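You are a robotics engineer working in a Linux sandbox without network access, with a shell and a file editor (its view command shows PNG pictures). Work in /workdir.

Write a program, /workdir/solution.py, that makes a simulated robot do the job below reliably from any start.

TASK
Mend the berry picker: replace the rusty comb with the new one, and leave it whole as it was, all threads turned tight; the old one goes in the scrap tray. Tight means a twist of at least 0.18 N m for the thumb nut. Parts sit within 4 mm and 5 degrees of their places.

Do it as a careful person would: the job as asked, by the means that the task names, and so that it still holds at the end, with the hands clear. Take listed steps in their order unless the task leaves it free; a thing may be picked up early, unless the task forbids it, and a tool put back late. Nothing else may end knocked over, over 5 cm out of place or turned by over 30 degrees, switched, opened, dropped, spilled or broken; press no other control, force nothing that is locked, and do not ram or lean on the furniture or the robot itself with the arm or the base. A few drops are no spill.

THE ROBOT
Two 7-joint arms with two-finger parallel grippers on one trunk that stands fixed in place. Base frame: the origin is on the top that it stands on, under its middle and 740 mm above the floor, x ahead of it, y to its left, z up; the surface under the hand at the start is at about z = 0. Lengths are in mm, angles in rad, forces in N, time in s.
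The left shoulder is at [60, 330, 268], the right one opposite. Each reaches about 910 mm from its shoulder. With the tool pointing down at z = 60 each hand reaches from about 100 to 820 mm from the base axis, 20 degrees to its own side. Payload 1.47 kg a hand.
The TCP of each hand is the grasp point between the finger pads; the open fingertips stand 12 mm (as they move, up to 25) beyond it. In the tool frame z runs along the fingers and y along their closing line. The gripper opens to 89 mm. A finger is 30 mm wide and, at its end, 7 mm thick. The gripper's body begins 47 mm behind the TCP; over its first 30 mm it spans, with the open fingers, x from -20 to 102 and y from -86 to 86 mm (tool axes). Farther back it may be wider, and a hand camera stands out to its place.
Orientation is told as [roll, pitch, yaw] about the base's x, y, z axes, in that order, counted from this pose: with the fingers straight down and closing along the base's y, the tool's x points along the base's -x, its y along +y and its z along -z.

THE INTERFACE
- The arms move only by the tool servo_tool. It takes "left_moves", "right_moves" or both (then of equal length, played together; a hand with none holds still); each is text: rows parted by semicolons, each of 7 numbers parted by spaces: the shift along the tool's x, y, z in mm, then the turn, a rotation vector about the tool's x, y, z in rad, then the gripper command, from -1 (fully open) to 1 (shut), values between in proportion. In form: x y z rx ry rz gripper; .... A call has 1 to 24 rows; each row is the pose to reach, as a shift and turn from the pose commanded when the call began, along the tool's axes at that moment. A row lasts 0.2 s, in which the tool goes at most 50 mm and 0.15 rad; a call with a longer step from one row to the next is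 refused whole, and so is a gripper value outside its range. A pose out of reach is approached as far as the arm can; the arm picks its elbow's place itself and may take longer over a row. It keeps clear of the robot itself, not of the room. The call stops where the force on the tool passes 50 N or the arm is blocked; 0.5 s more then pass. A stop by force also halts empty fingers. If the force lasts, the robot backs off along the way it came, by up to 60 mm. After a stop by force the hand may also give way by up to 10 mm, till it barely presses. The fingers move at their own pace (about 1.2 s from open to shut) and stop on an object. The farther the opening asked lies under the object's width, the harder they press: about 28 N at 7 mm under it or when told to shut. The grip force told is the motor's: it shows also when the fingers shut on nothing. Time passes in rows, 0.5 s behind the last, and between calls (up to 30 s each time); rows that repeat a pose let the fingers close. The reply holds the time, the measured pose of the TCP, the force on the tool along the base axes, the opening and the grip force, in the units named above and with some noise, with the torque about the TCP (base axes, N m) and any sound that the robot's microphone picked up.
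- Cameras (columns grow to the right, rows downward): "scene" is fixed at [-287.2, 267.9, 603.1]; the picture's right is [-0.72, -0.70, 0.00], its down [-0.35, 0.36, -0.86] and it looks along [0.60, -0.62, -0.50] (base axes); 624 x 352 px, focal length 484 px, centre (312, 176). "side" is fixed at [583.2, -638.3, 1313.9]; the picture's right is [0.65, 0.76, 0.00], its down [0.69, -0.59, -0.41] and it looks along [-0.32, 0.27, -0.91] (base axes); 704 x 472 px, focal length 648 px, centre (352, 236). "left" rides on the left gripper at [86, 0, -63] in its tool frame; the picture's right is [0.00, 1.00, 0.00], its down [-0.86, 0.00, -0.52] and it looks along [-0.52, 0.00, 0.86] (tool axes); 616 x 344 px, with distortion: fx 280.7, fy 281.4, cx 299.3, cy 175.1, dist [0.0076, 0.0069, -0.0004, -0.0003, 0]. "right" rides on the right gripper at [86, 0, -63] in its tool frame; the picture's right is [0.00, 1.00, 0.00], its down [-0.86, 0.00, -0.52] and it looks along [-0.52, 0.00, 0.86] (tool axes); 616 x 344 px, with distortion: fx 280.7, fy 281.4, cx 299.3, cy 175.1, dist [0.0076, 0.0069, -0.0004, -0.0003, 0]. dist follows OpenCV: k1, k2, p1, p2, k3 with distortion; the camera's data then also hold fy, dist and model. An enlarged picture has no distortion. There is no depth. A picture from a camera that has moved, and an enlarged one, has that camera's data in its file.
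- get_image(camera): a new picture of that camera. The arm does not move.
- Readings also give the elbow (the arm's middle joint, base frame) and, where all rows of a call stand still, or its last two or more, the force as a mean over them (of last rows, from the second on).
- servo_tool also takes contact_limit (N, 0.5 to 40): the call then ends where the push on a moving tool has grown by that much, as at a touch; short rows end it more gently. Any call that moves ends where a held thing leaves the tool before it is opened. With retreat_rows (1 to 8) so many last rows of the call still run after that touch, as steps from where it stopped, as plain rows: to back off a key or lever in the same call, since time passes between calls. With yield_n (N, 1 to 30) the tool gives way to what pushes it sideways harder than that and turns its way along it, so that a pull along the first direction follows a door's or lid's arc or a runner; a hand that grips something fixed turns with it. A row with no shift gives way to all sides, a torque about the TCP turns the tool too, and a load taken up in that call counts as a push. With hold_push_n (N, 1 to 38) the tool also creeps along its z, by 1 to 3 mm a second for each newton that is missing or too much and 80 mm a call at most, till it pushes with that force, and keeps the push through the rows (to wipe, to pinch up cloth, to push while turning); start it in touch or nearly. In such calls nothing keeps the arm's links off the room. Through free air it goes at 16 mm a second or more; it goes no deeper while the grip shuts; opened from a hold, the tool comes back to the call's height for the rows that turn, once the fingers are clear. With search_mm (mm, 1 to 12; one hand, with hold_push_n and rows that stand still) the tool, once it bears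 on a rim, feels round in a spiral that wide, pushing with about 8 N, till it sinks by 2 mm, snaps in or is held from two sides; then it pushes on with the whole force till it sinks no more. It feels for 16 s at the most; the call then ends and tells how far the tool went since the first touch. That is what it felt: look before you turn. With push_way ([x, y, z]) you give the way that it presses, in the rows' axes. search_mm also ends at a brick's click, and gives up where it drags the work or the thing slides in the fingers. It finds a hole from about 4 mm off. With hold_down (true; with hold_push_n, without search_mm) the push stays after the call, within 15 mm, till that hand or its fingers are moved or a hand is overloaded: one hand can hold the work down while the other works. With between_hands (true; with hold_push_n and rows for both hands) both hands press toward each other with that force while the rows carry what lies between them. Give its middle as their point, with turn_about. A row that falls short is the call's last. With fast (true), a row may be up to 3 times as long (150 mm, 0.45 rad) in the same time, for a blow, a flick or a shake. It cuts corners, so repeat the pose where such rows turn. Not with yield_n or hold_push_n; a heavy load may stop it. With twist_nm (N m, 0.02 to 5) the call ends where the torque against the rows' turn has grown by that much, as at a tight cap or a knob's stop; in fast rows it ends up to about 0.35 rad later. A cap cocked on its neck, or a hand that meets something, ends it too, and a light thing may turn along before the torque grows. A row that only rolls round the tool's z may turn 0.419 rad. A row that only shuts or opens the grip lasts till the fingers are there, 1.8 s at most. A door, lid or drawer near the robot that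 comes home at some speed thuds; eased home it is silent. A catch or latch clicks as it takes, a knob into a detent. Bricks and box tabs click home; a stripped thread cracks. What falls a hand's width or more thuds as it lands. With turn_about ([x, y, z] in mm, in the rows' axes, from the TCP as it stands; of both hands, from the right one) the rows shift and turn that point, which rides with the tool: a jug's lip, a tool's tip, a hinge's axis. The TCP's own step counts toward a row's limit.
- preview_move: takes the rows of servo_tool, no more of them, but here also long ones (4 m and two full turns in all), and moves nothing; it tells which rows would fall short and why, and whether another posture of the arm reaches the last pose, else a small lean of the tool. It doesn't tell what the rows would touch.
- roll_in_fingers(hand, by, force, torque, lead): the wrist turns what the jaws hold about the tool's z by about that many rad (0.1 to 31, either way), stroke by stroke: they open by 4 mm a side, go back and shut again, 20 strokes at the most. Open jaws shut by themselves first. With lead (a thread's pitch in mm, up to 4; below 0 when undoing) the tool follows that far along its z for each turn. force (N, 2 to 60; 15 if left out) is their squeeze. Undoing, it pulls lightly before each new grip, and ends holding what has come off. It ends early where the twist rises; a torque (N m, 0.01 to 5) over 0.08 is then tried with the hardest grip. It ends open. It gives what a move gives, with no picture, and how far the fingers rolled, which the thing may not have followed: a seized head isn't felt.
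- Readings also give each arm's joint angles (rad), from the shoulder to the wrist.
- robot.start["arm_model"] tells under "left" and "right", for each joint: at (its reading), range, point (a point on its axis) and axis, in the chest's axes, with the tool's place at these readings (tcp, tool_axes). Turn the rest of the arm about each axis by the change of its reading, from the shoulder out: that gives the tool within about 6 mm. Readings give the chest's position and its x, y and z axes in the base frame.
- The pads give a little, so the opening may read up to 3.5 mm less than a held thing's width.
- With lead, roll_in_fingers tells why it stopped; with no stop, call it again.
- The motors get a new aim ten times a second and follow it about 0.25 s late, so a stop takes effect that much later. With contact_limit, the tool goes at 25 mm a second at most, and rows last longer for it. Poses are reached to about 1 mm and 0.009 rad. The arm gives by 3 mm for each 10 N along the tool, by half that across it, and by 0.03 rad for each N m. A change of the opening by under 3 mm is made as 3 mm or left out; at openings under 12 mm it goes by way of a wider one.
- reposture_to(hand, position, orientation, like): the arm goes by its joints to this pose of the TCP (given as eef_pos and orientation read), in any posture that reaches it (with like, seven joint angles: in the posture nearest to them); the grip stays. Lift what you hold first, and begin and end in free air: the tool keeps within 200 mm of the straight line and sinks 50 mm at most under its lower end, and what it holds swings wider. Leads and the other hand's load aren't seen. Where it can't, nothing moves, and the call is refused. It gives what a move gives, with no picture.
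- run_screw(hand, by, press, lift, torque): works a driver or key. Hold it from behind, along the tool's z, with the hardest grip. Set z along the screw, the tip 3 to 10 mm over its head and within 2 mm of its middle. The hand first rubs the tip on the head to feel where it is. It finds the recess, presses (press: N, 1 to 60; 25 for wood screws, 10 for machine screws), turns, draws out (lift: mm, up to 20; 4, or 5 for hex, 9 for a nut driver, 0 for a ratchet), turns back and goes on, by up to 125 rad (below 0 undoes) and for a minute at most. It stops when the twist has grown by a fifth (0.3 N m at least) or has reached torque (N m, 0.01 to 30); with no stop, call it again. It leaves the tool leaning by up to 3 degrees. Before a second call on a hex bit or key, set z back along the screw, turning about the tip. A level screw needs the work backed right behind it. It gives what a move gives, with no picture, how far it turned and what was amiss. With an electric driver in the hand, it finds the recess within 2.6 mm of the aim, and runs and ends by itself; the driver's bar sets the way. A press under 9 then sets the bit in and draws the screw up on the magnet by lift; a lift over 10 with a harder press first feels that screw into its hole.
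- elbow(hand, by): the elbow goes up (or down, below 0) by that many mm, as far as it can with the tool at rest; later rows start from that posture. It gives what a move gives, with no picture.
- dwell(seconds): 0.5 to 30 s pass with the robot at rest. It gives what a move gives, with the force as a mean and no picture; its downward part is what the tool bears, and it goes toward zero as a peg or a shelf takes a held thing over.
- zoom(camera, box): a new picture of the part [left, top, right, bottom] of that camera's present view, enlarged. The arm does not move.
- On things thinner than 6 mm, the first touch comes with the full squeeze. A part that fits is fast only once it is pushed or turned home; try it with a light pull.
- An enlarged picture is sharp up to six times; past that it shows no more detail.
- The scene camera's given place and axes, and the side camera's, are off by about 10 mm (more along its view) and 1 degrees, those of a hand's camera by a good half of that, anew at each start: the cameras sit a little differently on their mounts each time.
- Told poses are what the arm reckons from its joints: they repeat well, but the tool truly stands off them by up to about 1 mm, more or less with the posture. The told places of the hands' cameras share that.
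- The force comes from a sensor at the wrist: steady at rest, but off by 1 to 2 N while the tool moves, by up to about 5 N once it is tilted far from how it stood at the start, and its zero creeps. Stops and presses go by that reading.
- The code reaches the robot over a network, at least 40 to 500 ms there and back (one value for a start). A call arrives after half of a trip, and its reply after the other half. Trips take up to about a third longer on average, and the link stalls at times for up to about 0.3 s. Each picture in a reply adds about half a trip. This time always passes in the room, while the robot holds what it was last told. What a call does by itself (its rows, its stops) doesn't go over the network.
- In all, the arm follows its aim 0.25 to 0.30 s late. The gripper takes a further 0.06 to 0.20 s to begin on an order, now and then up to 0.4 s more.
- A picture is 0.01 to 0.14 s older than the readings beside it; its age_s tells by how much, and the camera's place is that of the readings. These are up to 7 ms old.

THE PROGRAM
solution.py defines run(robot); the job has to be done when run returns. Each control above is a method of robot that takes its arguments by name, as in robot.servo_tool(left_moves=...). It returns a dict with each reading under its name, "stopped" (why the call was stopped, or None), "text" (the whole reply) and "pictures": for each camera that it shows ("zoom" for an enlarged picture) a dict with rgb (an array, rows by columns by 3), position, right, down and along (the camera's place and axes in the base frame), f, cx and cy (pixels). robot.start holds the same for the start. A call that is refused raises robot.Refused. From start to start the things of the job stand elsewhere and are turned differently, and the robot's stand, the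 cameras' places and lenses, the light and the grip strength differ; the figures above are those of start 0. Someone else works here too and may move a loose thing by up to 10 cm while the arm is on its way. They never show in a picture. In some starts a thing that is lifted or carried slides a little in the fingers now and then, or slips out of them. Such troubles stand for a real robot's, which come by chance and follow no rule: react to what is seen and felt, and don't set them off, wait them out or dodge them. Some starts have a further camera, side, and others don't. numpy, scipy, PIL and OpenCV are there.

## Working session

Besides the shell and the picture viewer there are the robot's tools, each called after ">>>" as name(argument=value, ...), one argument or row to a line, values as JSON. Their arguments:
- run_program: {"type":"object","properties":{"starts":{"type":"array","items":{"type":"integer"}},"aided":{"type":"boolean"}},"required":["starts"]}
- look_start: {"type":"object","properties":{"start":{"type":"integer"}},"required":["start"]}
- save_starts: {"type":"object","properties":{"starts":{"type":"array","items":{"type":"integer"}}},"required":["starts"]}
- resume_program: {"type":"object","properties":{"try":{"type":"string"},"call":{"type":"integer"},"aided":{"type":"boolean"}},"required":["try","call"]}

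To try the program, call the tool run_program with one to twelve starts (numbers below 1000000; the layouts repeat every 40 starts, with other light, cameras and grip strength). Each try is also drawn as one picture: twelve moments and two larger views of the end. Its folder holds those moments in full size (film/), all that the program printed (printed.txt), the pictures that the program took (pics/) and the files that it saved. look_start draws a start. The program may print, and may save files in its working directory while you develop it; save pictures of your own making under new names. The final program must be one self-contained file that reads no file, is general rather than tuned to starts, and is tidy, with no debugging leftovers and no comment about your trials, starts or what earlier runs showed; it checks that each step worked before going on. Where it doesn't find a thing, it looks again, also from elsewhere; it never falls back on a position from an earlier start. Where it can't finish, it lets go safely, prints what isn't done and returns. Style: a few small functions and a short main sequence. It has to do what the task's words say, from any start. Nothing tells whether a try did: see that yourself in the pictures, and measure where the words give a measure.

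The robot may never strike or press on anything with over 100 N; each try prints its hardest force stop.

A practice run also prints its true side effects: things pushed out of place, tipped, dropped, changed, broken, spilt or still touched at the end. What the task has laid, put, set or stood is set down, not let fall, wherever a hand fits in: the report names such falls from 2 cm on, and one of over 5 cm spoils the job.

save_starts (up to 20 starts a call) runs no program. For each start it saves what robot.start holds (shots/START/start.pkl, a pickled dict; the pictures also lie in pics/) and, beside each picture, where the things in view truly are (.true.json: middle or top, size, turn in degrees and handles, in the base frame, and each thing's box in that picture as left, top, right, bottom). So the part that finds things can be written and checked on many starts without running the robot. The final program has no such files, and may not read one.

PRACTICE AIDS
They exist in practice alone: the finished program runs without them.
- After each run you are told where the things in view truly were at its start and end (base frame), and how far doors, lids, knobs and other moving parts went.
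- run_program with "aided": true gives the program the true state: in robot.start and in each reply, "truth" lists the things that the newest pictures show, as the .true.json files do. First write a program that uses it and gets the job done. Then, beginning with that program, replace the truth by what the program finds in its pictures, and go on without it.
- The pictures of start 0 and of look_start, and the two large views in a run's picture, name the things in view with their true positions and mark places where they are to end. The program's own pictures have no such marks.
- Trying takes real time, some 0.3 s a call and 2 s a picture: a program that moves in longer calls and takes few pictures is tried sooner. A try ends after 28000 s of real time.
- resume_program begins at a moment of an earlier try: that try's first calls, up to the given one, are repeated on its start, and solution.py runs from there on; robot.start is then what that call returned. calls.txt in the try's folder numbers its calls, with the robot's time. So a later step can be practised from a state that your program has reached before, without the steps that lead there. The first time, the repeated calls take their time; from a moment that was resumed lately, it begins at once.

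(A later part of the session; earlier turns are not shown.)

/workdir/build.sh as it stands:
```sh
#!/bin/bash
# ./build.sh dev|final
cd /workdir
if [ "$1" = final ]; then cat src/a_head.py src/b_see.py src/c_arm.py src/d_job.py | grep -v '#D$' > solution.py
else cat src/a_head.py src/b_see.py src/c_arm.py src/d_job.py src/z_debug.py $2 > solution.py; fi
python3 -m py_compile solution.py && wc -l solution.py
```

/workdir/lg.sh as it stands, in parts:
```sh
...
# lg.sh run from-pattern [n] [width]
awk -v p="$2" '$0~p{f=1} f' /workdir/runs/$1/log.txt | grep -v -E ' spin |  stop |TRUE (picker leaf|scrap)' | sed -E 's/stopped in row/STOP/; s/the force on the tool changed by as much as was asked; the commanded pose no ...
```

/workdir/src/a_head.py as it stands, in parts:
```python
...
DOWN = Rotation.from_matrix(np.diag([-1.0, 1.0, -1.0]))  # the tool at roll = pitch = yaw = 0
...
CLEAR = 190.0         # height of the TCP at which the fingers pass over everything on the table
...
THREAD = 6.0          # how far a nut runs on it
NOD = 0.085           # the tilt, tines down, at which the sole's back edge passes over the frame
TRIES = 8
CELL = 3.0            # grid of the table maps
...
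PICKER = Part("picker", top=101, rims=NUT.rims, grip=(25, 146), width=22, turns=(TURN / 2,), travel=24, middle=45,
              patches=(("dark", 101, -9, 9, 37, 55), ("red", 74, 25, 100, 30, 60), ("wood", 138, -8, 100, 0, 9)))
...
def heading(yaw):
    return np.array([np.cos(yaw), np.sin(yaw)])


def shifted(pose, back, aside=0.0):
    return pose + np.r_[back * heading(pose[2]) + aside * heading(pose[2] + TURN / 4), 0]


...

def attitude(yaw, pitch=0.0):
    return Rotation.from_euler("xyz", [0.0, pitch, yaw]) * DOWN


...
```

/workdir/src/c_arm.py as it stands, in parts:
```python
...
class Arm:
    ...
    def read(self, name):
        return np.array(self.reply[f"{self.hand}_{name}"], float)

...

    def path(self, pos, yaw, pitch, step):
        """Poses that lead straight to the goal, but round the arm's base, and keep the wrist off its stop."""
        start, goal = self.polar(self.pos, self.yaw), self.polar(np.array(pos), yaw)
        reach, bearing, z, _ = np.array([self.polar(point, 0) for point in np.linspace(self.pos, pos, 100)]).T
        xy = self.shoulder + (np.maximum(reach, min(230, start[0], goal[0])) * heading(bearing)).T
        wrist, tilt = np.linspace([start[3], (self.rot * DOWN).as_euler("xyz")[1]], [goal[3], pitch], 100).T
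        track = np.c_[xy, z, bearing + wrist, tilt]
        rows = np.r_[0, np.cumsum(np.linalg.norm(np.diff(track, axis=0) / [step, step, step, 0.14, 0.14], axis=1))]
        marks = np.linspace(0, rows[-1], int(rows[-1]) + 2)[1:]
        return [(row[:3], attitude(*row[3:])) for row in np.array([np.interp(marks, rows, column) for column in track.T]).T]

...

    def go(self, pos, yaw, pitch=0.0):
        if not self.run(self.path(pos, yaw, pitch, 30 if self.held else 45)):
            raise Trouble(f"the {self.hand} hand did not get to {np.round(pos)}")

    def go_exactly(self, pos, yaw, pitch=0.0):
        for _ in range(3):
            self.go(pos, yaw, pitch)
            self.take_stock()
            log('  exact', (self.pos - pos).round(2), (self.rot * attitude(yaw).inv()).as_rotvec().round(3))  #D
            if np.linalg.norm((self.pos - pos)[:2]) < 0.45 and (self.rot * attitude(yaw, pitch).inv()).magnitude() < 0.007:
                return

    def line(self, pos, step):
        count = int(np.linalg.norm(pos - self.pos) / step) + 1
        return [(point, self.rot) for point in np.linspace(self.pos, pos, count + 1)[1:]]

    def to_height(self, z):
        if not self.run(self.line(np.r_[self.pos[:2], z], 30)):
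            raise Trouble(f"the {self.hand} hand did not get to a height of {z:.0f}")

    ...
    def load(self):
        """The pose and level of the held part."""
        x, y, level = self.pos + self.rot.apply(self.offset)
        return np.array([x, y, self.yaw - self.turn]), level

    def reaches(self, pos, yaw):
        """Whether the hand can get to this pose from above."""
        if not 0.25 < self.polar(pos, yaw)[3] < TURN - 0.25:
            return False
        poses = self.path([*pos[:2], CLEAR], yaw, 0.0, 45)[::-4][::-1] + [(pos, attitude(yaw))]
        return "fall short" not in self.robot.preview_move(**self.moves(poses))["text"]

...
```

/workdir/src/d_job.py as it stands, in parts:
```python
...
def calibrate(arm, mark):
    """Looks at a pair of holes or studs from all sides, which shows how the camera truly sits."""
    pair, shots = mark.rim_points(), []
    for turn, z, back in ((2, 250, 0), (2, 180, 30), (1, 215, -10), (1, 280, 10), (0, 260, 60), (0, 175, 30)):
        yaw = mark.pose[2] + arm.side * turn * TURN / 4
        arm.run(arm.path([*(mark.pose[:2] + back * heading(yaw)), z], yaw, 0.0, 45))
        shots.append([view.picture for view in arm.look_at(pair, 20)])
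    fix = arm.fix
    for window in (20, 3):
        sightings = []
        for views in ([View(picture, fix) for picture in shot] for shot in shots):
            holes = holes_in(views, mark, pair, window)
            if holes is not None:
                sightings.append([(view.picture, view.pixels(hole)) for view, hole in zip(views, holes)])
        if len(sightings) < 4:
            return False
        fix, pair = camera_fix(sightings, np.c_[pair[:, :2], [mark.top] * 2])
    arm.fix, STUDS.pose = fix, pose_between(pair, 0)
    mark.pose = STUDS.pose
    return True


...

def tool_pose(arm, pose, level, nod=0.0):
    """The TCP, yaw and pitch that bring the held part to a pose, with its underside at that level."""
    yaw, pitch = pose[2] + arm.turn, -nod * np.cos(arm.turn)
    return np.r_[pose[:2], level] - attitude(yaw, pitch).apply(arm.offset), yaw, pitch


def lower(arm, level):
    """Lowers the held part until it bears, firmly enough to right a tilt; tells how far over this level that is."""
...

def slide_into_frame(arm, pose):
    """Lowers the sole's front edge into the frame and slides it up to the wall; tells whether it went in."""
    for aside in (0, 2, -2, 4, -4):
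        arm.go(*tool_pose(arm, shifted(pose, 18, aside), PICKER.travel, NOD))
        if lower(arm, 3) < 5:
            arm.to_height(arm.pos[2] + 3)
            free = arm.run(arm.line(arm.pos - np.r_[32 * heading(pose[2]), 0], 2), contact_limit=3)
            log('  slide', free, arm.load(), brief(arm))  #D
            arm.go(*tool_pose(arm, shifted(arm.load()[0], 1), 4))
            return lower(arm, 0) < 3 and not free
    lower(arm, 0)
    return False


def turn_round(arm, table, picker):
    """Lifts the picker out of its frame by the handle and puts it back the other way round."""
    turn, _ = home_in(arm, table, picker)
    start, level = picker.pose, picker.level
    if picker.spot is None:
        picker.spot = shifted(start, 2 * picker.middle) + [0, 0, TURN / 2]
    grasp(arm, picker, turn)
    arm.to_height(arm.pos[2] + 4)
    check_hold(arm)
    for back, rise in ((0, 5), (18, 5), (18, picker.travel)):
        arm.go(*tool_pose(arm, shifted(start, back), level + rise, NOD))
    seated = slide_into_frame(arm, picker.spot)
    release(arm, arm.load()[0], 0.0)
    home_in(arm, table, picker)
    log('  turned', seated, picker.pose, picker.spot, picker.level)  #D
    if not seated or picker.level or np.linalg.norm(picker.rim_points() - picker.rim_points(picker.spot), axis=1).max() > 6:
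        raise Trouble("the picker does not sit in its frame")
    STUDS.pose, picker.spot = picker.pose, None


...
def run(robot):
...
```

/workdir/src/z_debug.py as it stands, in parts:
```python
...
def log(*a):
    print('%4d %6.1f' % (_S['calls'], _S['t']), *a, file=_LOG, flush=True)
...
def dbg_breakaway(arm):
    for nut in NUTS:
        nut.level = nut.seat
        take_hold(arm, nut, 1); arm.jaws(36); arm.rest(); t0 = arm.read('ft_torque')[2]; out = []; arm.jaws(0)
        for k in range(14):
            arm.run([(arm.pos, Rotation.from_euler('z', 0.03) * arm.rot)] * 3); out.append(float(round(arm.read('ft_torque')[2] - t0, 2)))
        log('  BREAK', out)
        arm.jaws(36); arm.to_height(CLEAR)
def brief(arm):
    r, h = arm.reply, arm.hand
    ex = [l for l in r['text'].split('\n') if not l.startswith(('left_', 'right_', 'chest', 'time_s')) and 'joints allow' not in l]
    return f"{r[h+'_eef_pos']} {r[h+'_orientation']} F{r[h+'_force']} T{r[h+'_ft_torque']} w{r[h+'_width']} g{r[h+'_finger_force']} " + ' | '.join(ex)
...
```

```bash
cd /workdir; python3 - <<'E'
import re
def sub(f,a,b):
    s=open(f).read(); assert s.count(a)==1,(f,a,s.count(a)); open(f,'w').write(s.replace(a,b))
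sub('src/a_head.py','''def attitude(yaw, pitch=0.0):
    return Rotation.from_euler("xyz", [0.0, pitch, yaw]) * DOWN''','''def attitude(yaw, pitch=0.0, roll=0.0):
    return Rotation.from_euler("xyz", [roll, pitch, yaw]) * DOWN''')
sub('src/a_head.py','''TRIES = 8''','''LEAN = 0.06           # the tilt to one side at which one corner of the sole dips into it
TRIES = 8''')
sub('src/c_arm.py','''    def path(self, pos, yaw, pitch, step):''','''    def path(self, pos, yaw, pitch=0.0, roll=0.0, step=45):''')
sub('src/c_arm.py','''        wrist, tilt = np.linspace([start[3], (self.rot * DOWN).as_euler("xyz")[1]], [goal[3], pitch], 100).T
        track = np.c_[xy, z, bearing + wrist, tilt]
        rows = np.r_[0, np.cumsum(np.linalg.norm(np.diff(track, axis=0) / [step, step, step, 0.14, 0.14], axis=1))]''',
'''        turns = np.linspace([start[3], *(self.rot * DOWN).as_euler("xyz")[1::-1]], [goal[3], pitch, roll], 100)
        track = np.c_[xy, z, bearing + turns[:, 0], turns[:, 1:]]
        rows = np.r_[0, np.cumsum(np.linalg.norm(np.diff(track, axis=0) / np.repeat([step, 0.14], 3), axis=1))]''')
sub('src/c_arm.py','''    def go(self, pos, yaw, pitch=0.0):
        if not self.run(self.path(pos, yaw, pitch, 30 if self.held else 45)):''','''    def go(self, pos, yaw, pitch=0.0, roll=0.0):
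        if not self.run(self.path(pos, yaw, pitch, roll, 30 if self.held else 45)):''')
sub('src/c_arm.py','''    def go_exactly(self, pos, yaw, pitch=0.0):
        for _ in range(3):
            self.go(pos, yaw, pitch)''','''    def go_exactly(self, pos, *angles):
        for _ in range(3):
            self.go(pos, *angles)''')
sub('src/c_arm.py','''(self.rot * attitude(yaw).inv()).as_rotvec().round(3))  #D''','''(self.rot * attitude(*angles).inv()).as_rotvec().round(3))  #D''')
sub('src/c_arm.py','''(self.rot * attitude(yaw, pitch).inv()).magnitude() < 0.007:''','''(self.rot * attitude(*angles).inv()).magnitude() < 0.007:''')
sub('src/c_arm.py','''self.path([*pos[:2], CLEAR], yaw, 0.0, 45)[::-4]''','''self.path([*pos[:2], CLEAR], yaw)[::-4]''')
sub('src/d_job.py','''back * heading(yaw)), z], yaw, 0.0, 45))''','''back * heading(yaw)), z], yaw))''')
sub('src/d_job.py','''def tool_pose(arm, pose, level, nod=0.0):
    """The TCP, yaw and pitch that bring the held part to a pose, with its underside at that level."""
    yaw, pitch = pose[2] + arm.turn, -nod * np.cos(arm.turn)
    return np.r_[pose[:2], level] - attitude(yaw, pitch).apply(arm.offset), yaw, pitch''','''def tool_pose(arm, pose, level, *tilts):
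    """The TCP and the angles that bring the held part to a pose, with its underside at that level."""
    angles = pose[2] + arm.turn, *tilts
    return np.r_[pose[:2], level] - attitude(*angles).apply(arm.offset), *angles''')
s=open('src/d_job.py').read()
i=s.index('def slide_into_frame'); j=s.index('def turn_round')
s=s[:i]+'''def slide_into_frame(arm, pose):
    """Dips a corner of the sole into the frame, slides it up to both walls and lays it flat; tells whether it went in."""
    arm.go(*tool_pose(arm, shifted(pose, 16, -5), PICKER.travel, NOD, LEAN))
    for way, nod in (((0, 14), NOD), ((-30, 0), 0.0)):
        lower(arm, 3)
        arm.to_height(arm.pos[2] + 2.5)
        free = arm.run(arm.line(arm.pos + shifted(pose, *way) - pose, 1.5), contact_limit=2.5)
        log('  slide', free, arm.load(), brief(arm))  #D
        arm.run(arm.path(*tool_pose(arm, arm.load()[0], arm.load()[1] - 3, nod)))
    return lower(arm, 0) < 3 and not free


'''+s[j:]
open('src/d_job.py','w').write(s)
E
cat /tmp/x1.py; ./build.sh dev /tmp/x1.py; python3 -c "
import json;d=json.load(open('shots/1/pics/000_scene.true.json'));print(d)" | cut -c1-1500
```

```text
_STOP = 1
_tr = turn_round
def turn_round(arm, table, picker):
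    for k in range(4):
        _persist(_tr, arm, table, picker)
1078 solution.py
{'time_s': 0.0, 'things': [{'name': 'new comb', 'centre': [181.0, 65.0, 7.0], 'size': [120.0, 115.0, 14.0], 'yaw': -9.0, 'tilt': 0, 'foot_top_z': [-1.0, 14.0], 'box': [334, 211, 394, 258]}, {'name': 'picker hood', 'centre': [265.0, 250.0, 51.0], 'size': [130.0, 126.0, 78.0], 'yaw': -90.0, 'tilt': 0, 'foot_top_z': [12.0, 90.0], 'box': [253, 239, 342, 318]}, {'name': 'picker handle', 'centre': [267.0, 250.0, 106.0], 'size': [124.0, 118.0, 64.0], 'yaw': -90.0, 'tilt': 0, 'foot_top_z': [74.0, 138.0], 'box': [262, 223, 338, 289]}, {'name': 'thumb nut', 'centre': [220.0, 296.0, 92.0], 'size': [29.0, 29.0, 17.0], 'yaw': -90.0, 'tilt': 0, 'foot_top_z': [84.0, 101.0], 'box': [310, 263, 328, 282]}, {'name': 'thumb nut', 'centre': [220.0, 204.0, 92.0], 'size': [29.0, 29.0, 17.0], 'yaw': -90.0, 'tilt': 0, 'foot_top_z': [84.0, 101.0], 'box': [324, 229, 338, 245]}, {'name': 'rusty comb', 'centre': [178.0, 250.0, 19.0], 'size': [120.0, 115.0, 14.0], 'yaw': -90.0, 'tilt': 0, 'foot_top_z': [12.0, 26.0], 'box': [327, 262, 383, 321]}, {'name': 'scrap tray', 'top': [188.0, -144.0, 4.0], 'size': [150.0, 160.0], 'yaw': -87.0}, {'name': 'berry punnet', 'centre': [620.0, 550.0, 35.0], 'size': [280.0, 140.0, 70.0], 'yaw': -90.0, 'tilt': 0, 'foot_top_z': [0.0, 70.0], 'box': [0, 289, 106, 352]}, {'name': 'picker leaflet', 'centre': [576.0, 172.0, 133.0], 'size': [420.0, 193.0, 265.0], 'yaw': -92.0, 'tilt': 0, 'foot_top_z': [0.0, 265.0], 'box': [26, 81, 245, 326]}, {'name': 'picker sole', 'centre': [265
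```

>>> run_program(
  starts=[44,75,43,49],
  aided=true,
)

```text
start 44: the program ran to its end; ended at 682 s after 455 calls; force stops 0; side effects: none; picture: runs/028_start44/film.png
truly, at the start (base frame, mm): new comb middle [228.0, 88.0, 7.0], turned -99.0 degrees; picker hood middle [265.0, 250.0, 51.0], turned -90.0 degrees; picker handle middle [267.0, 250.0, 106.0], turned -90.0 degrees; thumb nut middle [220.0, 296.0, 92.0], turned -90.0 degrees; thumb nut middle [220.0, 204.0, 92.0], turned -90.0 degrees; rusty comb middle [178.0, 250.0, 19.0], turned -90.0 degrees; scrap tray top [188.0, -129.0, 4.0], turned -75.0 degrees; picker leaflet middle [512.0, 125.0, 133.0], turned -90.0 degrees; berry punnet middle [620.0, 550.0, 35.0], turned -90.0 degrees; picker sole middle [265.0, 250.0, 49.0], turned -90.0 degrees; scrap tray middle [188.0, -129.0, 11.0], turned -75.0 degrees
truly, at the end (base frame, mm): new comb middle [228.0, 88.0, 7.0], turned -99.0 degrees; picker hood middle [264.0, 251.0, 51.0], turned -90.0 degrees; picker handle middle [266.0, 251.0, 106.0], turned -90.0 degrees; thumb nut middle [219.0, 297.0, 92.0], turned -90.0 degrees; thumb nut middle [219.0, 205.0, 92.0], turned -90.0 degrees; rusty comb middle [177.0, 251.0, 19.0], turned -91.0 degrees; scrap tray top [188.0, -129.0, 4.0], turned -75.0 degrees; picker sole middle [264.0, 251.0, 49.0], turned -90.0 degrees; picker leaflet middle [512.0, 125.0, 133.0], turned -90.0 degrees; scrap tray middle [188.0, -129.0, 11.0], turned -75.0 degrees
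    ~~~~~~~^^^^^^^^^^^^^^^^^^
  File "solution.py", line 1025, in arm_for
    if _STOP and k > _STOP: raise SystemError('stop')
                            ^^^^^^^^^^^^^^^^^^^^^^^^^
SystemError: stop

start 75: the program ran to its end; ended at 373 s after 262 calls; force stops 0; side effects: none; picture: runs/028_start75/film.png
truly, at the start (base frame, mm): new comb middle [181.0, 65.0, 7.0], turned 99.0 degrees; picker hood middle [265.0, 250.0, 51.0], turned -90.0 degrees; picker handle middle [267.0, 250.0, 106.0], turned -90.0 degrees; thumb nut middle [220.0, 296.0, 92.0], turned -90.0 degrees; thumb nut middle [220.0, 204.0, 92.0], turned -90.0 degrees; rusty comb middle [178.0, 250.0, 19.0], turned -90.0 degrees; scrap tray top [262.0, -174.0, 4.0], turned -101.0 degrees; picker leaflet middle [519.0, 108.0, 133.0], turned -100.0 degrees; picker sole middle [265.0, 250.0, 49.0], turned -90.0 degrees; scrap tray middle [262.0, -174.0, 11.0], turned -101.0 degrees; berry punnet middle [620.0, 550.0, 35.0], turned -90.0 degrees
truly, at the end (base frame, mm): new comb middle [181.0, 65.0, 7.0], turned 99.0 degrees; picker hood middle [264.0, 251.0, 51.0], turned -90.0 degrees; picker handle middle [266.0, 251.0, 106.0], turned -90.0 degrees; thumb nut middle [219.0, 297.0, 92.0], turned -90.0 degrees; thumb nut middle [219.0, 205.0, 92.0], turned -90.0 degrees; rusty comb middle [177.0, 251.0, 19.0], turned -90.0 degrees; scrap tray top [262.0, -174.0, 4.0], turned -101.0 degrees; picker sole middle [264.0, 251.0, 49.0], turned -90.0 degrees; picker leaflet middle [519.0, 108.0, 133.0], turned -100.0 degrees
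    ~~~~~~~^^^^^^^^^^^^^^^^^^
  File "solution.py", line 1025, in arm_for
    if _STOP and k > _STOP: raise SystemError('stop')
                            ^^^^^^^^^^^^^^^^^^^^^^^^^
SystemError: stop

start 43: the program ran to its end; ended at 418 s after 269 calls; force stops 0; side effects: none; picture: runs/028_start43/film.png
truly, at the start (base frame, mm): new comb middle [214.0, 70.0, 7.0], turned 89.0 degrees; picker hood middle [265.0, 250.0, 51.0], turned -90.0 degrees; picker handle middle [267.0, 250.0, 106.0], turned -90.0 degrees; thumb nut middle [220.0, 296.0, 92.0], turned -90.0 degrees; thumb nut middle [220.0, 204.0, 92.0], turned -90.0 degrees; rusty comb middle [178.0, 250.0, 19.0], turned -90.0 degrees; scrap tray top [179.0, -188.0, 4.0], turned -96.0 degrees; picker leaflet middle [537.0, 115.0, 133.0], turned -102.0 degrees; picker sole middle [265.0, 250.0, 49.0], turned -90.0 degrees
truly, at the end (base frame, mm): new comb middle [214.0, 70.0, 7.0], turned 89.0 degrees; picker hood middle [265.0, 251.0, 51.0], turned -90.0 degrees; picker handle middle [267.0, 251.0, 106.0], turned -90.0 degrees; thumb nut middle [220.0, 297.0, 92.0], turned -90.0 degrees; thumb nut middle [220.0, 205.0, 92.0], turned -90.0 degrees; rusty comb middle [178.0, 252.0, 19.0], turned -91.0 degrees; scrap tray top [179.0, -188.0, 4.0], turned -96.0 degrees; picker sole middle [265.0, 251.0, 49.0], turned -90.0 degrees; picker leaflet middle [537.0, 115.0, 133.0], turned -102.0 degrees
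    ~~~~~~~^^^^^^^^^^^^^^^^^^
  File "solution.py", line 1025, in arm_for
    if _STOP and k > _STOP: raise SystemError('stop')
                            ^^^^^^^^^^^^^^^^^^^^^^^^^
SystemError: stop

start 49: the program ran to its end; ended at 319 s after 265 calls; force stops 0; side effects: none; picture: runs/028_start49/film.png
truly, at the start (base frame, mm): new comb middle [121.0, 57.0, 7.0], turned -1.0 degrees; picker hood middle [265.0, 250.0, 51.0], turned -90.0 degrees; picker handle middle [267.0, 250.0, 106.0], turned -90.0 degrees; thumb nut middle [220.0, 296.0, 92.0], turned -90.0 degrees; thumb nut middle [220.0, 204.0, 92.0], turned -90.0 degrees; rusty comb middle [178.0, 250.0, 19.0], turned -90.0 degrees; scrap tray top [274.0, -160.0, 4.0], turned -68.0 degrees; picker leaflet middle [594.0, 75.0, 133.0], turned -86.0 degrees; picker sole middle [265.0, 250.0, 49.0], turned -90.0 degrees; scrap tray middle [274.0, -160.0, 11.0], turned -68.0 degrees
truly, at the end (base frame, mm): new comb middle [121.0, 57.0, 7.0], turned -1.0 degrees; picker hood middle [264.0, 251.0, 51.0], turned -90.0 degrees; picker handle middle [266.0, 251.0, 106.0], turned -90.0 degrees; thumb nut middle [219.0, 297.0, 92.0], turned -90.0 degrees; thumb nut middle [219.0, 205.0, 92.0], turned -90.0 degrees; rusty comb middle [177.0, 251.0, 19.0], turned -90.0 degrees; scrap tray top [274.0, -160.0, 4.0], turned -68.0 degrees; picker sole middle [264.0, 251.0, 49.0], turned -90.0 degrees; picker leaflet middle [594.0, 75.0, 133.0], turned -86.0 degrees
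    ~~~~~~~^^^^^^^^^^^^^^^^^^
  File "solution.py", line 1025, in arm_for
    if _STOP and k > _STOP: raise SystemError('stop')
                            ^^^^^^^^^^^^^^^^^^^^^^^^^
SystemError: stop
```

```bash
cd /workdir; for s in 75 43 49; do echo "== $s"; grep -E 'slide|turned|TROUBLE' runs/028_start$s/log.txt | sed -E 's/stopped in row/STOP/; s/the force on the tool changed by as much as was asked; the commanded pose now lies.*//; s/, / /g; s/ +/ /g; s/np.float64//; s/array//' | cut -c1-150; done; echo == 44;  grep -E 'slide|turned|TROUBLE|in hand picker|TRUE picker sole' runs/028_start44/log.txt | sed -E 's/stopped in row/STOP/; s/the force on the tool changed by as much as was asked; the commanded pose now lies.*//; s/, / /g; s/ +/ /g; s/np.float64//; s/array//; s/TRUE picker sole//' | cut -c1-150 | head -90
```

```text
== 75
 77 125.1 slide False (([294.51 247.78 3.14]) (9.019215449316363)) [280.4 238.9 156.8] [0.065 0.078 0.0] F[0.1 0.4 -6.3] T[0.02 -0.05 0.01] w21.8 g27.
 83 136.3 slide False (([311.12 246.96 3.14]) (3.6260068647104333)) [299.7 248.2 151.9] [-0.004 0.096 -0.002] F[-1.5 0.4 -6.8] T[0.11 0.16 0.09] w21.8
 98 151.8 turned True [310.84 248.88 3.14] [309.67 250.32 3.14] 0.0
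 131 197.4 slide False (([236.39 251.19 -0. ]) (9.263222711857708)) [250.1 260.3 156.6] [0.061 0.082 3.142] F[1.0 -1.7 -6.1] T[-0.22 0.14 0.05] w21.8 
 137 208.5 slide False (([219.45 252.12 6.28]) (5.0398353720596845)) [232.7 252.3 152.7] [0.0 0.085 3.14] F[2.7 -0.8 -6.0] T[-0.06 -0.08 0.02] w21.8 g
 152 223.5 turned True [218.97 251.39 -0. ] [220.65 249.31 6.28] 0.0
 185 269.0 slide False (([292.71 247.47 3.14]) (9.27637831924568)) [279.5 238.0 156.8] [0.068 0.082 0.002] F[0.0 1.8 -5.2] T[0.22 -0.13 0.06] w21.8 g2
 191 281.1 slide False (([311.56 247.09 3.14]) (4.585703382894025)) [299.4 247.9 152.5] [-0.002 0.089 -0.002] F[-1.3 1.0 -5.9] T[0.19 0.14 0.04] w21.8
 206 297.4 turned True [310.44 249.09 3.14] [308.78 250.93 3.14] 0.0
 241 345.4 slide False (([236.27 250.82 0. ]) (9.050736283661848)) [250.1 260.7 156.1] [0.064 0.082 -3.138] F[-0.2 -1.3 -6.1] T[0.05 -0.03 0.04] w21.8
 247 356.5 slide False (([219.84 250.8 6.28]) (4.8891515228061735)) [232.2 251.0 152.4] [-0.002 0.092 3.14] F[2.0 -0.2 -6.0] T[0.02 -0.19 0.02] w21.8 
 262 371.8 turned True [219.1 251.04 -0. ] [220.56 249.27 6.28] 0.0
== 43
 80 142.7 slide False (([296.07 248.87 3.15]) (10.86617414833799)) [284.0 239.4 157.4] [0.066 0.086 0.009] F[0.1 0.6 -6.1] T[0.01 -0.06 0.01] w22.0 g2
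 86 154.4 slide False (([311.72 248.46 3.14]) (5.015625398866462)) [299.0 248.9 151.8] [-0.002 0.082 0.005] F[0.5 1.2 -6.0] T[0.11 -0.07 0.01] w22.0 g
 101 171.4 turned True [313.07 249.09 3.14] [311.84 250.48 3.14] 0.0
 136 223.7 slide False (([239.85 251.53 0. ]) (10.68862713501099)) [250.8 261.7 157.1] [0.07 0.087 -3.134] F[-0.4 -1.1 -6.3] T[-0.2 0.03 0.03] w22.0 g
 142 235.9 slide False (([221.3 252.07 0. ]) (7.241009424274097)) [232.3 251.5 154.0] [-0.004 0.087 -3.134] F[1.8 0.1 -5.9] T[0.02 -0.26 0.0] w22.0 g2
 157 252.9 turned True [220.52 251.23 0. ] [223.07 249.31 6.28] 0.0
 192 305.7 slide False (([294.06 248.16 3.14]) (11.586160649006246)) [282.3 237.9 158.1] [0.073 0.089 0.001] F[0.3 1.6 -5.0] T[0.22 -0.09 0.04] w22.0 
 198 317.7 slide False (([312.26 247.59 3.14]) (5.78643706723696)) [301.1 248.9 152.7] [-0.007 0.093 0.005] F[-1.9 0.6 -6.0] T[0.29 0.24 -0.02] w22.0 
 213 334.2 turned True [313.37 249.11 3.14] [310.77 251.33 3.14] 0.0
 248 387.3 slide False (([239.19 251.3 -0. ]) (10.991831108914539)) [251.5 260.5 157.2] [0.063 0.082 -3.14] F[-0.1 -2.9 -5.0] T[-0.23 0.04 0.08] w22.0
 254 399.3 slide False (([221.23 252.71 0. ]) (7.020649061608111)) [232.5 252.1 153.6] [-0.005 0.089 -3.136] F[1.9 -0.2 -5.6] T[0.02 -0.09 0.09] w22.0
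 269 416.1 turned True [221.79 251.31 0. ] [223.18 249.08 0. ] 0.0
== 49
 80 112.5 slide False (([293.62 249.04 -3.15]) (9.951610044557867)) [279.9 238.8 157.0] [0.068 0.084 -0.004] F[-0.6 1.7 -5.5] T[0.17 -0.18 0.04] w22.1
 86 122.2 slide False (([309.32 248.43 -3.14]) (5.49662243352023)) [296.7 248.5 153.0] [-0.003 0.091 -0.002] F[-2.0 0.6 -6.2] T[0.03 0.08 0.12] w22.1 
 101 134.3 turned True [310.17 248.32 3.14] [309.85 248.73 3.14] 0.0
 134 172.0 slide False (([236.45 251.23 0. ]) (9.901851827854074)) [248.1 260.1 156.5] [0.063 0.089 -3.14] F[-0.5 -0.8 -5.4] T[-0.03 0.0 0.03] w22.1 g
 140 182.0 slide False (([219.3 251.26 0. ]) (6.298722302055779)) [230.5 251.3 153.2] [0.002 0.092 -3.138] F[1.9 -0.2 -4.6] T[-0.06 -0.35 0.01] w22.1 
 155 195.2 turned True [218.87 250.36 -0. ] [220.04 248.5 6.28] 0.0
 190 235.7 slide False (([293.92 248.4 3.14]) (10.739695507650566)) [282.3 237.9 157.5] [0.068 0.08 0.002] F[-0.9 2.0 -4.6] T[0.2 -0.18 0.05] w22.1 g2
 196 245.5 slide False (([309.74 248.09 3.14]) (5.255842476595774)) [299.6 248.5 152.5] [-0.007 0.09 0.003] F[-2.3 1.0 -5.5] T[0.13 0.01 -0.02] w22.1 
 211 257.8 turned True [310.91 248.22 3.14] [308.81 250. 3.14] 0.0
 244 295.6 slide False (([237.17 252.64 0. ]) (11.1890270848275)) [248.8 261.8 157.2] [0.066 0.086 -3.131] F[-1.0 0.2 -5.9] T[0.01 -0.07 0.01] w22.1 g
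 250 305.6 slide False (([219.98 252.33 0. ]) (6.987902473783663)) [231.4 251.5 153.3] [-0.003 0.088 -3.131] F[0.5 -0.2 -5.6] T[-0.02 -0.21 -0.07] w22
 265 318.6 turned True [218.67 250.05 -0. ] [220.66 248.1 6.28] 0.0
== 44
 1 1.6  (265.0 250.0 49.0) -90.0 0
 64 113.3  (265.0 250.0 50.0) -90.0 0
 65 114.8  (265.0 250.0 51.0) -90.0 0
 68 116.2 in hand picker [[-0.12 -0.74 -0.25] [0.0 -0.65 -0.25]] [244.7 250.7 148.2] [0.002 -0.002 3.142] F[0.0 0.1 -5.8] T[-0.02 0.0 0.0] w22.1 g27.7
 69 118.6  (261.0 251.0 57.0) -90.0 5
 70 119.9  (279.0 251.0 59.0) -90.0 5
 71 121.2  (278.0 250.0 77.0) -90.0 5
 72 126.7  (253.0 254.0 77.0) 90.0 6
 73 128.5  (254.0 254.0 65.0) 90.0 6
 74 131.4  (254.0 255.0 60.0) 90.0 6
 75 132.9  (254.0 254.0 60.0) 90.0 6
 76 134.1  (253.0 254.0 62.0) 90.0 6
 77 136.8  (254.0 246.0 63.0) 90.0 6
 78 138.2  (253.0 246.0 62.0) 90.0 6
 78 138.2 slide False (([292.99 248.84 3.14]) (10.664266153342282)) [280.5 240.1 157.8] [0.063 0.087 0.004] F[-0.3 1.9 -5.1] T[0.24 0.01 0.04] w22.1 g
 79 140.2  (253.0 249.0 59.0) 90.0 5
 80 143.1  (253.0 249.0 55.0) 90.0 5
 82 146.6  (253.0 249.0 56.0) 90.0 5
 83 148.5  (257.0 249.0 56.0) 90.0 5
 84 149.9  (258.0 249.0 56.0) 90.0 5
 84 149.9 slide False (([297.9 247.92 3.14]) (4.633575677080444)) [285.1 248.7 152.0] [-0.002 0.085 0.0] F[0.5 0.5 -5.9] T[0.16 -0.04 0.03] w22.1 g27.
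 85 151.1  (255.0 249.0 58.0) 90.0 1
 87 155.3  (255.0 249.0 56.0) 90.0 5
 89 158.2  (255.0 249.0 54.0) 90.0 5
 100 168.3 turned False [305.14 249.78 3.14] [309.2 250.85 3.14] 0.0
 100 168.3 TROUBLE the picker does not sit in its frame [278.8 250.1 196.0] [0.002 0.002 -0.006] F[-0.2 0.3 0.3] T[-0.04 -0.03 0.0] w42.0 g0.0 
 122 197.3  (255.0 251.0 54.0) 90.0 5
 123 198.5  (255.0 250.0 55.0) 90.0 5
 124 199.9  (255.0 251.0 56.0) 90.0 5
 127 201.3 in hand picker [[1.68 0.73 -2.76] [1.67 0.77 -2.76]] [280.0 251.2 147.2] [-0.004 -0.005 -0.005] F[-0.3 -0.1 -5.9] T[0.02 -0.09 -0.01] w22.1
 128 204.4  (259.0 250.0 63.0) 90.0 10
 129 205.5  (242.0 251.0 65.0) 90.0 10
 130 206.8 TROUBLE the right hand did not get to [275. 250. 150.] [274.4 250.8 153.4] [-0.001 0.082 -0.002] F[-1.0 0.0 -1.7] T[0.08 -0.35 0.02] w22.1 
 131 210.1  (247.0 250.0 55.0) 90.0 5
 132 211.4  (247.0 250.0 56.0) 90.0 5
 154 241.3  (247.0 251.0 55.0) 90.0 5
 156 243.9  (247.0 251.0 57.0) 90.0 5
 159 245.3 in hand picker [[2.66 0.85 -2.77] [2.65 0.89 -2.77]] [272.2 250.9 147.7] [-0.003 -0.007 -0.004] F[-0.4 -0.1 -5.8] T[0.02 -0.11 0.0] w22.1 g
 160 247.8  (253.0 250.0 63.0) 89.0 10
 161 248.9  (237.0 250.0 63.0) 89.0 8
 162 250.2  (237.0 251.0 81.0) 90.0 9
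 163 252.2  (250.0 252.0 81.0) 90.0 9
 164 254.7  (250.0 252.0 69.0) 90.0 9
 165 257.6  (251.0 252.0 64.0) 90.0 9
 167 260.1  (251.0 252.0 66.0) 90.0 9
 168 262.6  (251.0 246.0 66.0) 90.0 10
 169 264.0 slide False (([292.17 249.41 -3.14]) (10.714056941383035)) [282.2 239.4 155.1] [0.066 0.091 0.0] F[0.0 0.9 -6.0] T[0.18 -0.19 0.03] w22.1 g
 170 265.1  (250.0 249.0 63.0) 90.0 8
 171 267.6  (251.0 249.0 60.0) 90.0 8
 173 270.1  (250.0 249.0 62.0) 90.0 8
 174 273.6  (267.0 249.0 62.0) 90.0 8
 175 275.0 slide False (([308.84 249.14 -3.14]) (7.061184233965633)) [297.6 249.6 151.7] [-0.007 0.082 -0.002] F[0.2 0.8 -5.9] T[0.23 -0.16 0.04] w22.
 176 276.3  (262.0 249.0 56.0) 90.0 4
 177 278.9  (263.0 249.0 54.0) 90.0 4
 178 280.2  (262.0 249.0 55.0) 90.0 4
 179 281.8  (263.0 249.0 54.0) 90.0 5
 190 292.1 turned False [312.4 249.93 -3.14] [309.2 250.85 3.14] 0.0
 190 292.1 TROUBLE the picker does not sit in its frame [286.6 250.0 195.4] [-0.009 0.0 -0.002] F[-0.4 -0.2 -0.2] T[0.05 -0.06 -0.01] w42.0 g0.1 
 213 321.9  (263.0 249.0 55.0) 90.0 5
 214 323.3  (263.0 249.0 56.0) 90.0 5
 217 324.7 in hand picker [[2.76 0.69 -1.77] [2.76 0.6 -1.77]] [288.1 249.5 147.5] [-0.002 -0.007 0.0] F[-0.5 -0.4 -5.9] T[0.07 -0.12 -0.02] w22.1 g28
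 218 326.9  (265.0 249.0 62.0) 90.0 10
 219 328.1  (250.0 249.0 64.0) 90.0 10
 220 329.2  (248.0 248.0 82.0) 90.0 10
 221 330.5  (248.0 251.0 83.0) 90.0 11
 222 332.2  (248.0 251.0 70.0) 90.0 11
 223 335.0  (249.0 251.0 66.0) 90.0 10
 225 337.5  (248.0 251.0 68.0) 90.0 10
 226 340.0  (249.0 245.0 68.0) 90.0 10
 227 341.4  (249.0 245.0 68.0) 90.0 11
 227 341.4 slide False (([291.29 249.36 3.15]) (11.88223900527899)) [281.7 239.8 157.3] [0.063 0.092 0.004] F[-0.1 0.1 -5.9] T[0.14 -0.11 -0.01] w22.1
 228 342.6  (248.0 249.0 65.0) 90.0 9
 229 345.2  (251.0 249.0 61.0) 90.0 8
 230 346.6  (250.0 249.0 61.0) 90.0 9
 231 347.8  (249.0 249.0 63.0) 90.0 9
 232 352.9  (274.0 249.0 64.0) 90.0 9
 233 354.3  (274.0 249.0 64.0) 90.0 10
 233 354.3 slide False (([316.8 249.44 3.14]) (7.8691696695566975)) [307.2 249.7 153.6] [-0.005 0.092 0.002] F[-1.4 0.4 -5.9] T[0.23 0.1 -0.02] w22.1 
 234 355.5  (269.0 249.0 56.0) 90.0 4
 235 358.2  (269.0 249.0 53.0) 90.0 4
 237 361.6  (265.0 249.0 49.0) 90.0 0
 248 371.7 turned True [309.55 249.8 3.14] [309.2 250.85 3.14] 0.0
 266 396.1  (265.0 250.0 49.0) 90.0 0
 267 397.2  (265.0 249.0 50.0) 90.0 0
 268 398.7  (265.0 250.0 51.0) 90.0 0
 271 400.1 in hand picker [[-0.25 0.26 -0.25] [-0.13 0.22 -0.25]] [285.0 250.1 148.3] [-0.002 0.004 0.001] F[-0.3 -0.4 -5.8] T[0.06 -0.04 -0.02] w22.1
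 272 402.5  (269.0 250.0 57.0) 90.0 4
 273 403.9  (252.0 250.0 59.0) 90.0 5
 274 405.1  (251.0 250.0 78.0) 90.0 4
 275 410.8  (277.0 248.0 78.0) -90.0 6
```

```bash
cd /workdir; python3 - <<'E'
def sub(f,a,b):
    s=open(f).read(); assert s.count(a)==1,(f,a,s.count(a)); open(f,'w').write(s.replace(a,b))
sub('src/d_job.py','arm.to_height(arm.pos[2] + 2.5)\n        free','arm.to_height(arm.pos[2] + 3)\n        free')
sub('src/d_job.py','- pose, 1.5), contact_limit=2.5)','- pose, 1.5), contact_limit=3.5)')
sub('src/d_job.py','((0, 5), (18, 5), (18, picker.travel))','((0, 9), (18, 9), (18, picker.travel))')
sub('src/a_head.py','NOD = 0.085 ','NOD = 0.09  ')
E
cat > /tmp/x2.py <<'E'
def _after():
    arm = _S['arms'][0]
    dbg_breakaway(arm)
E
./build.sh dev /tmp/x2.py
```

```text
1076 solution.py
```

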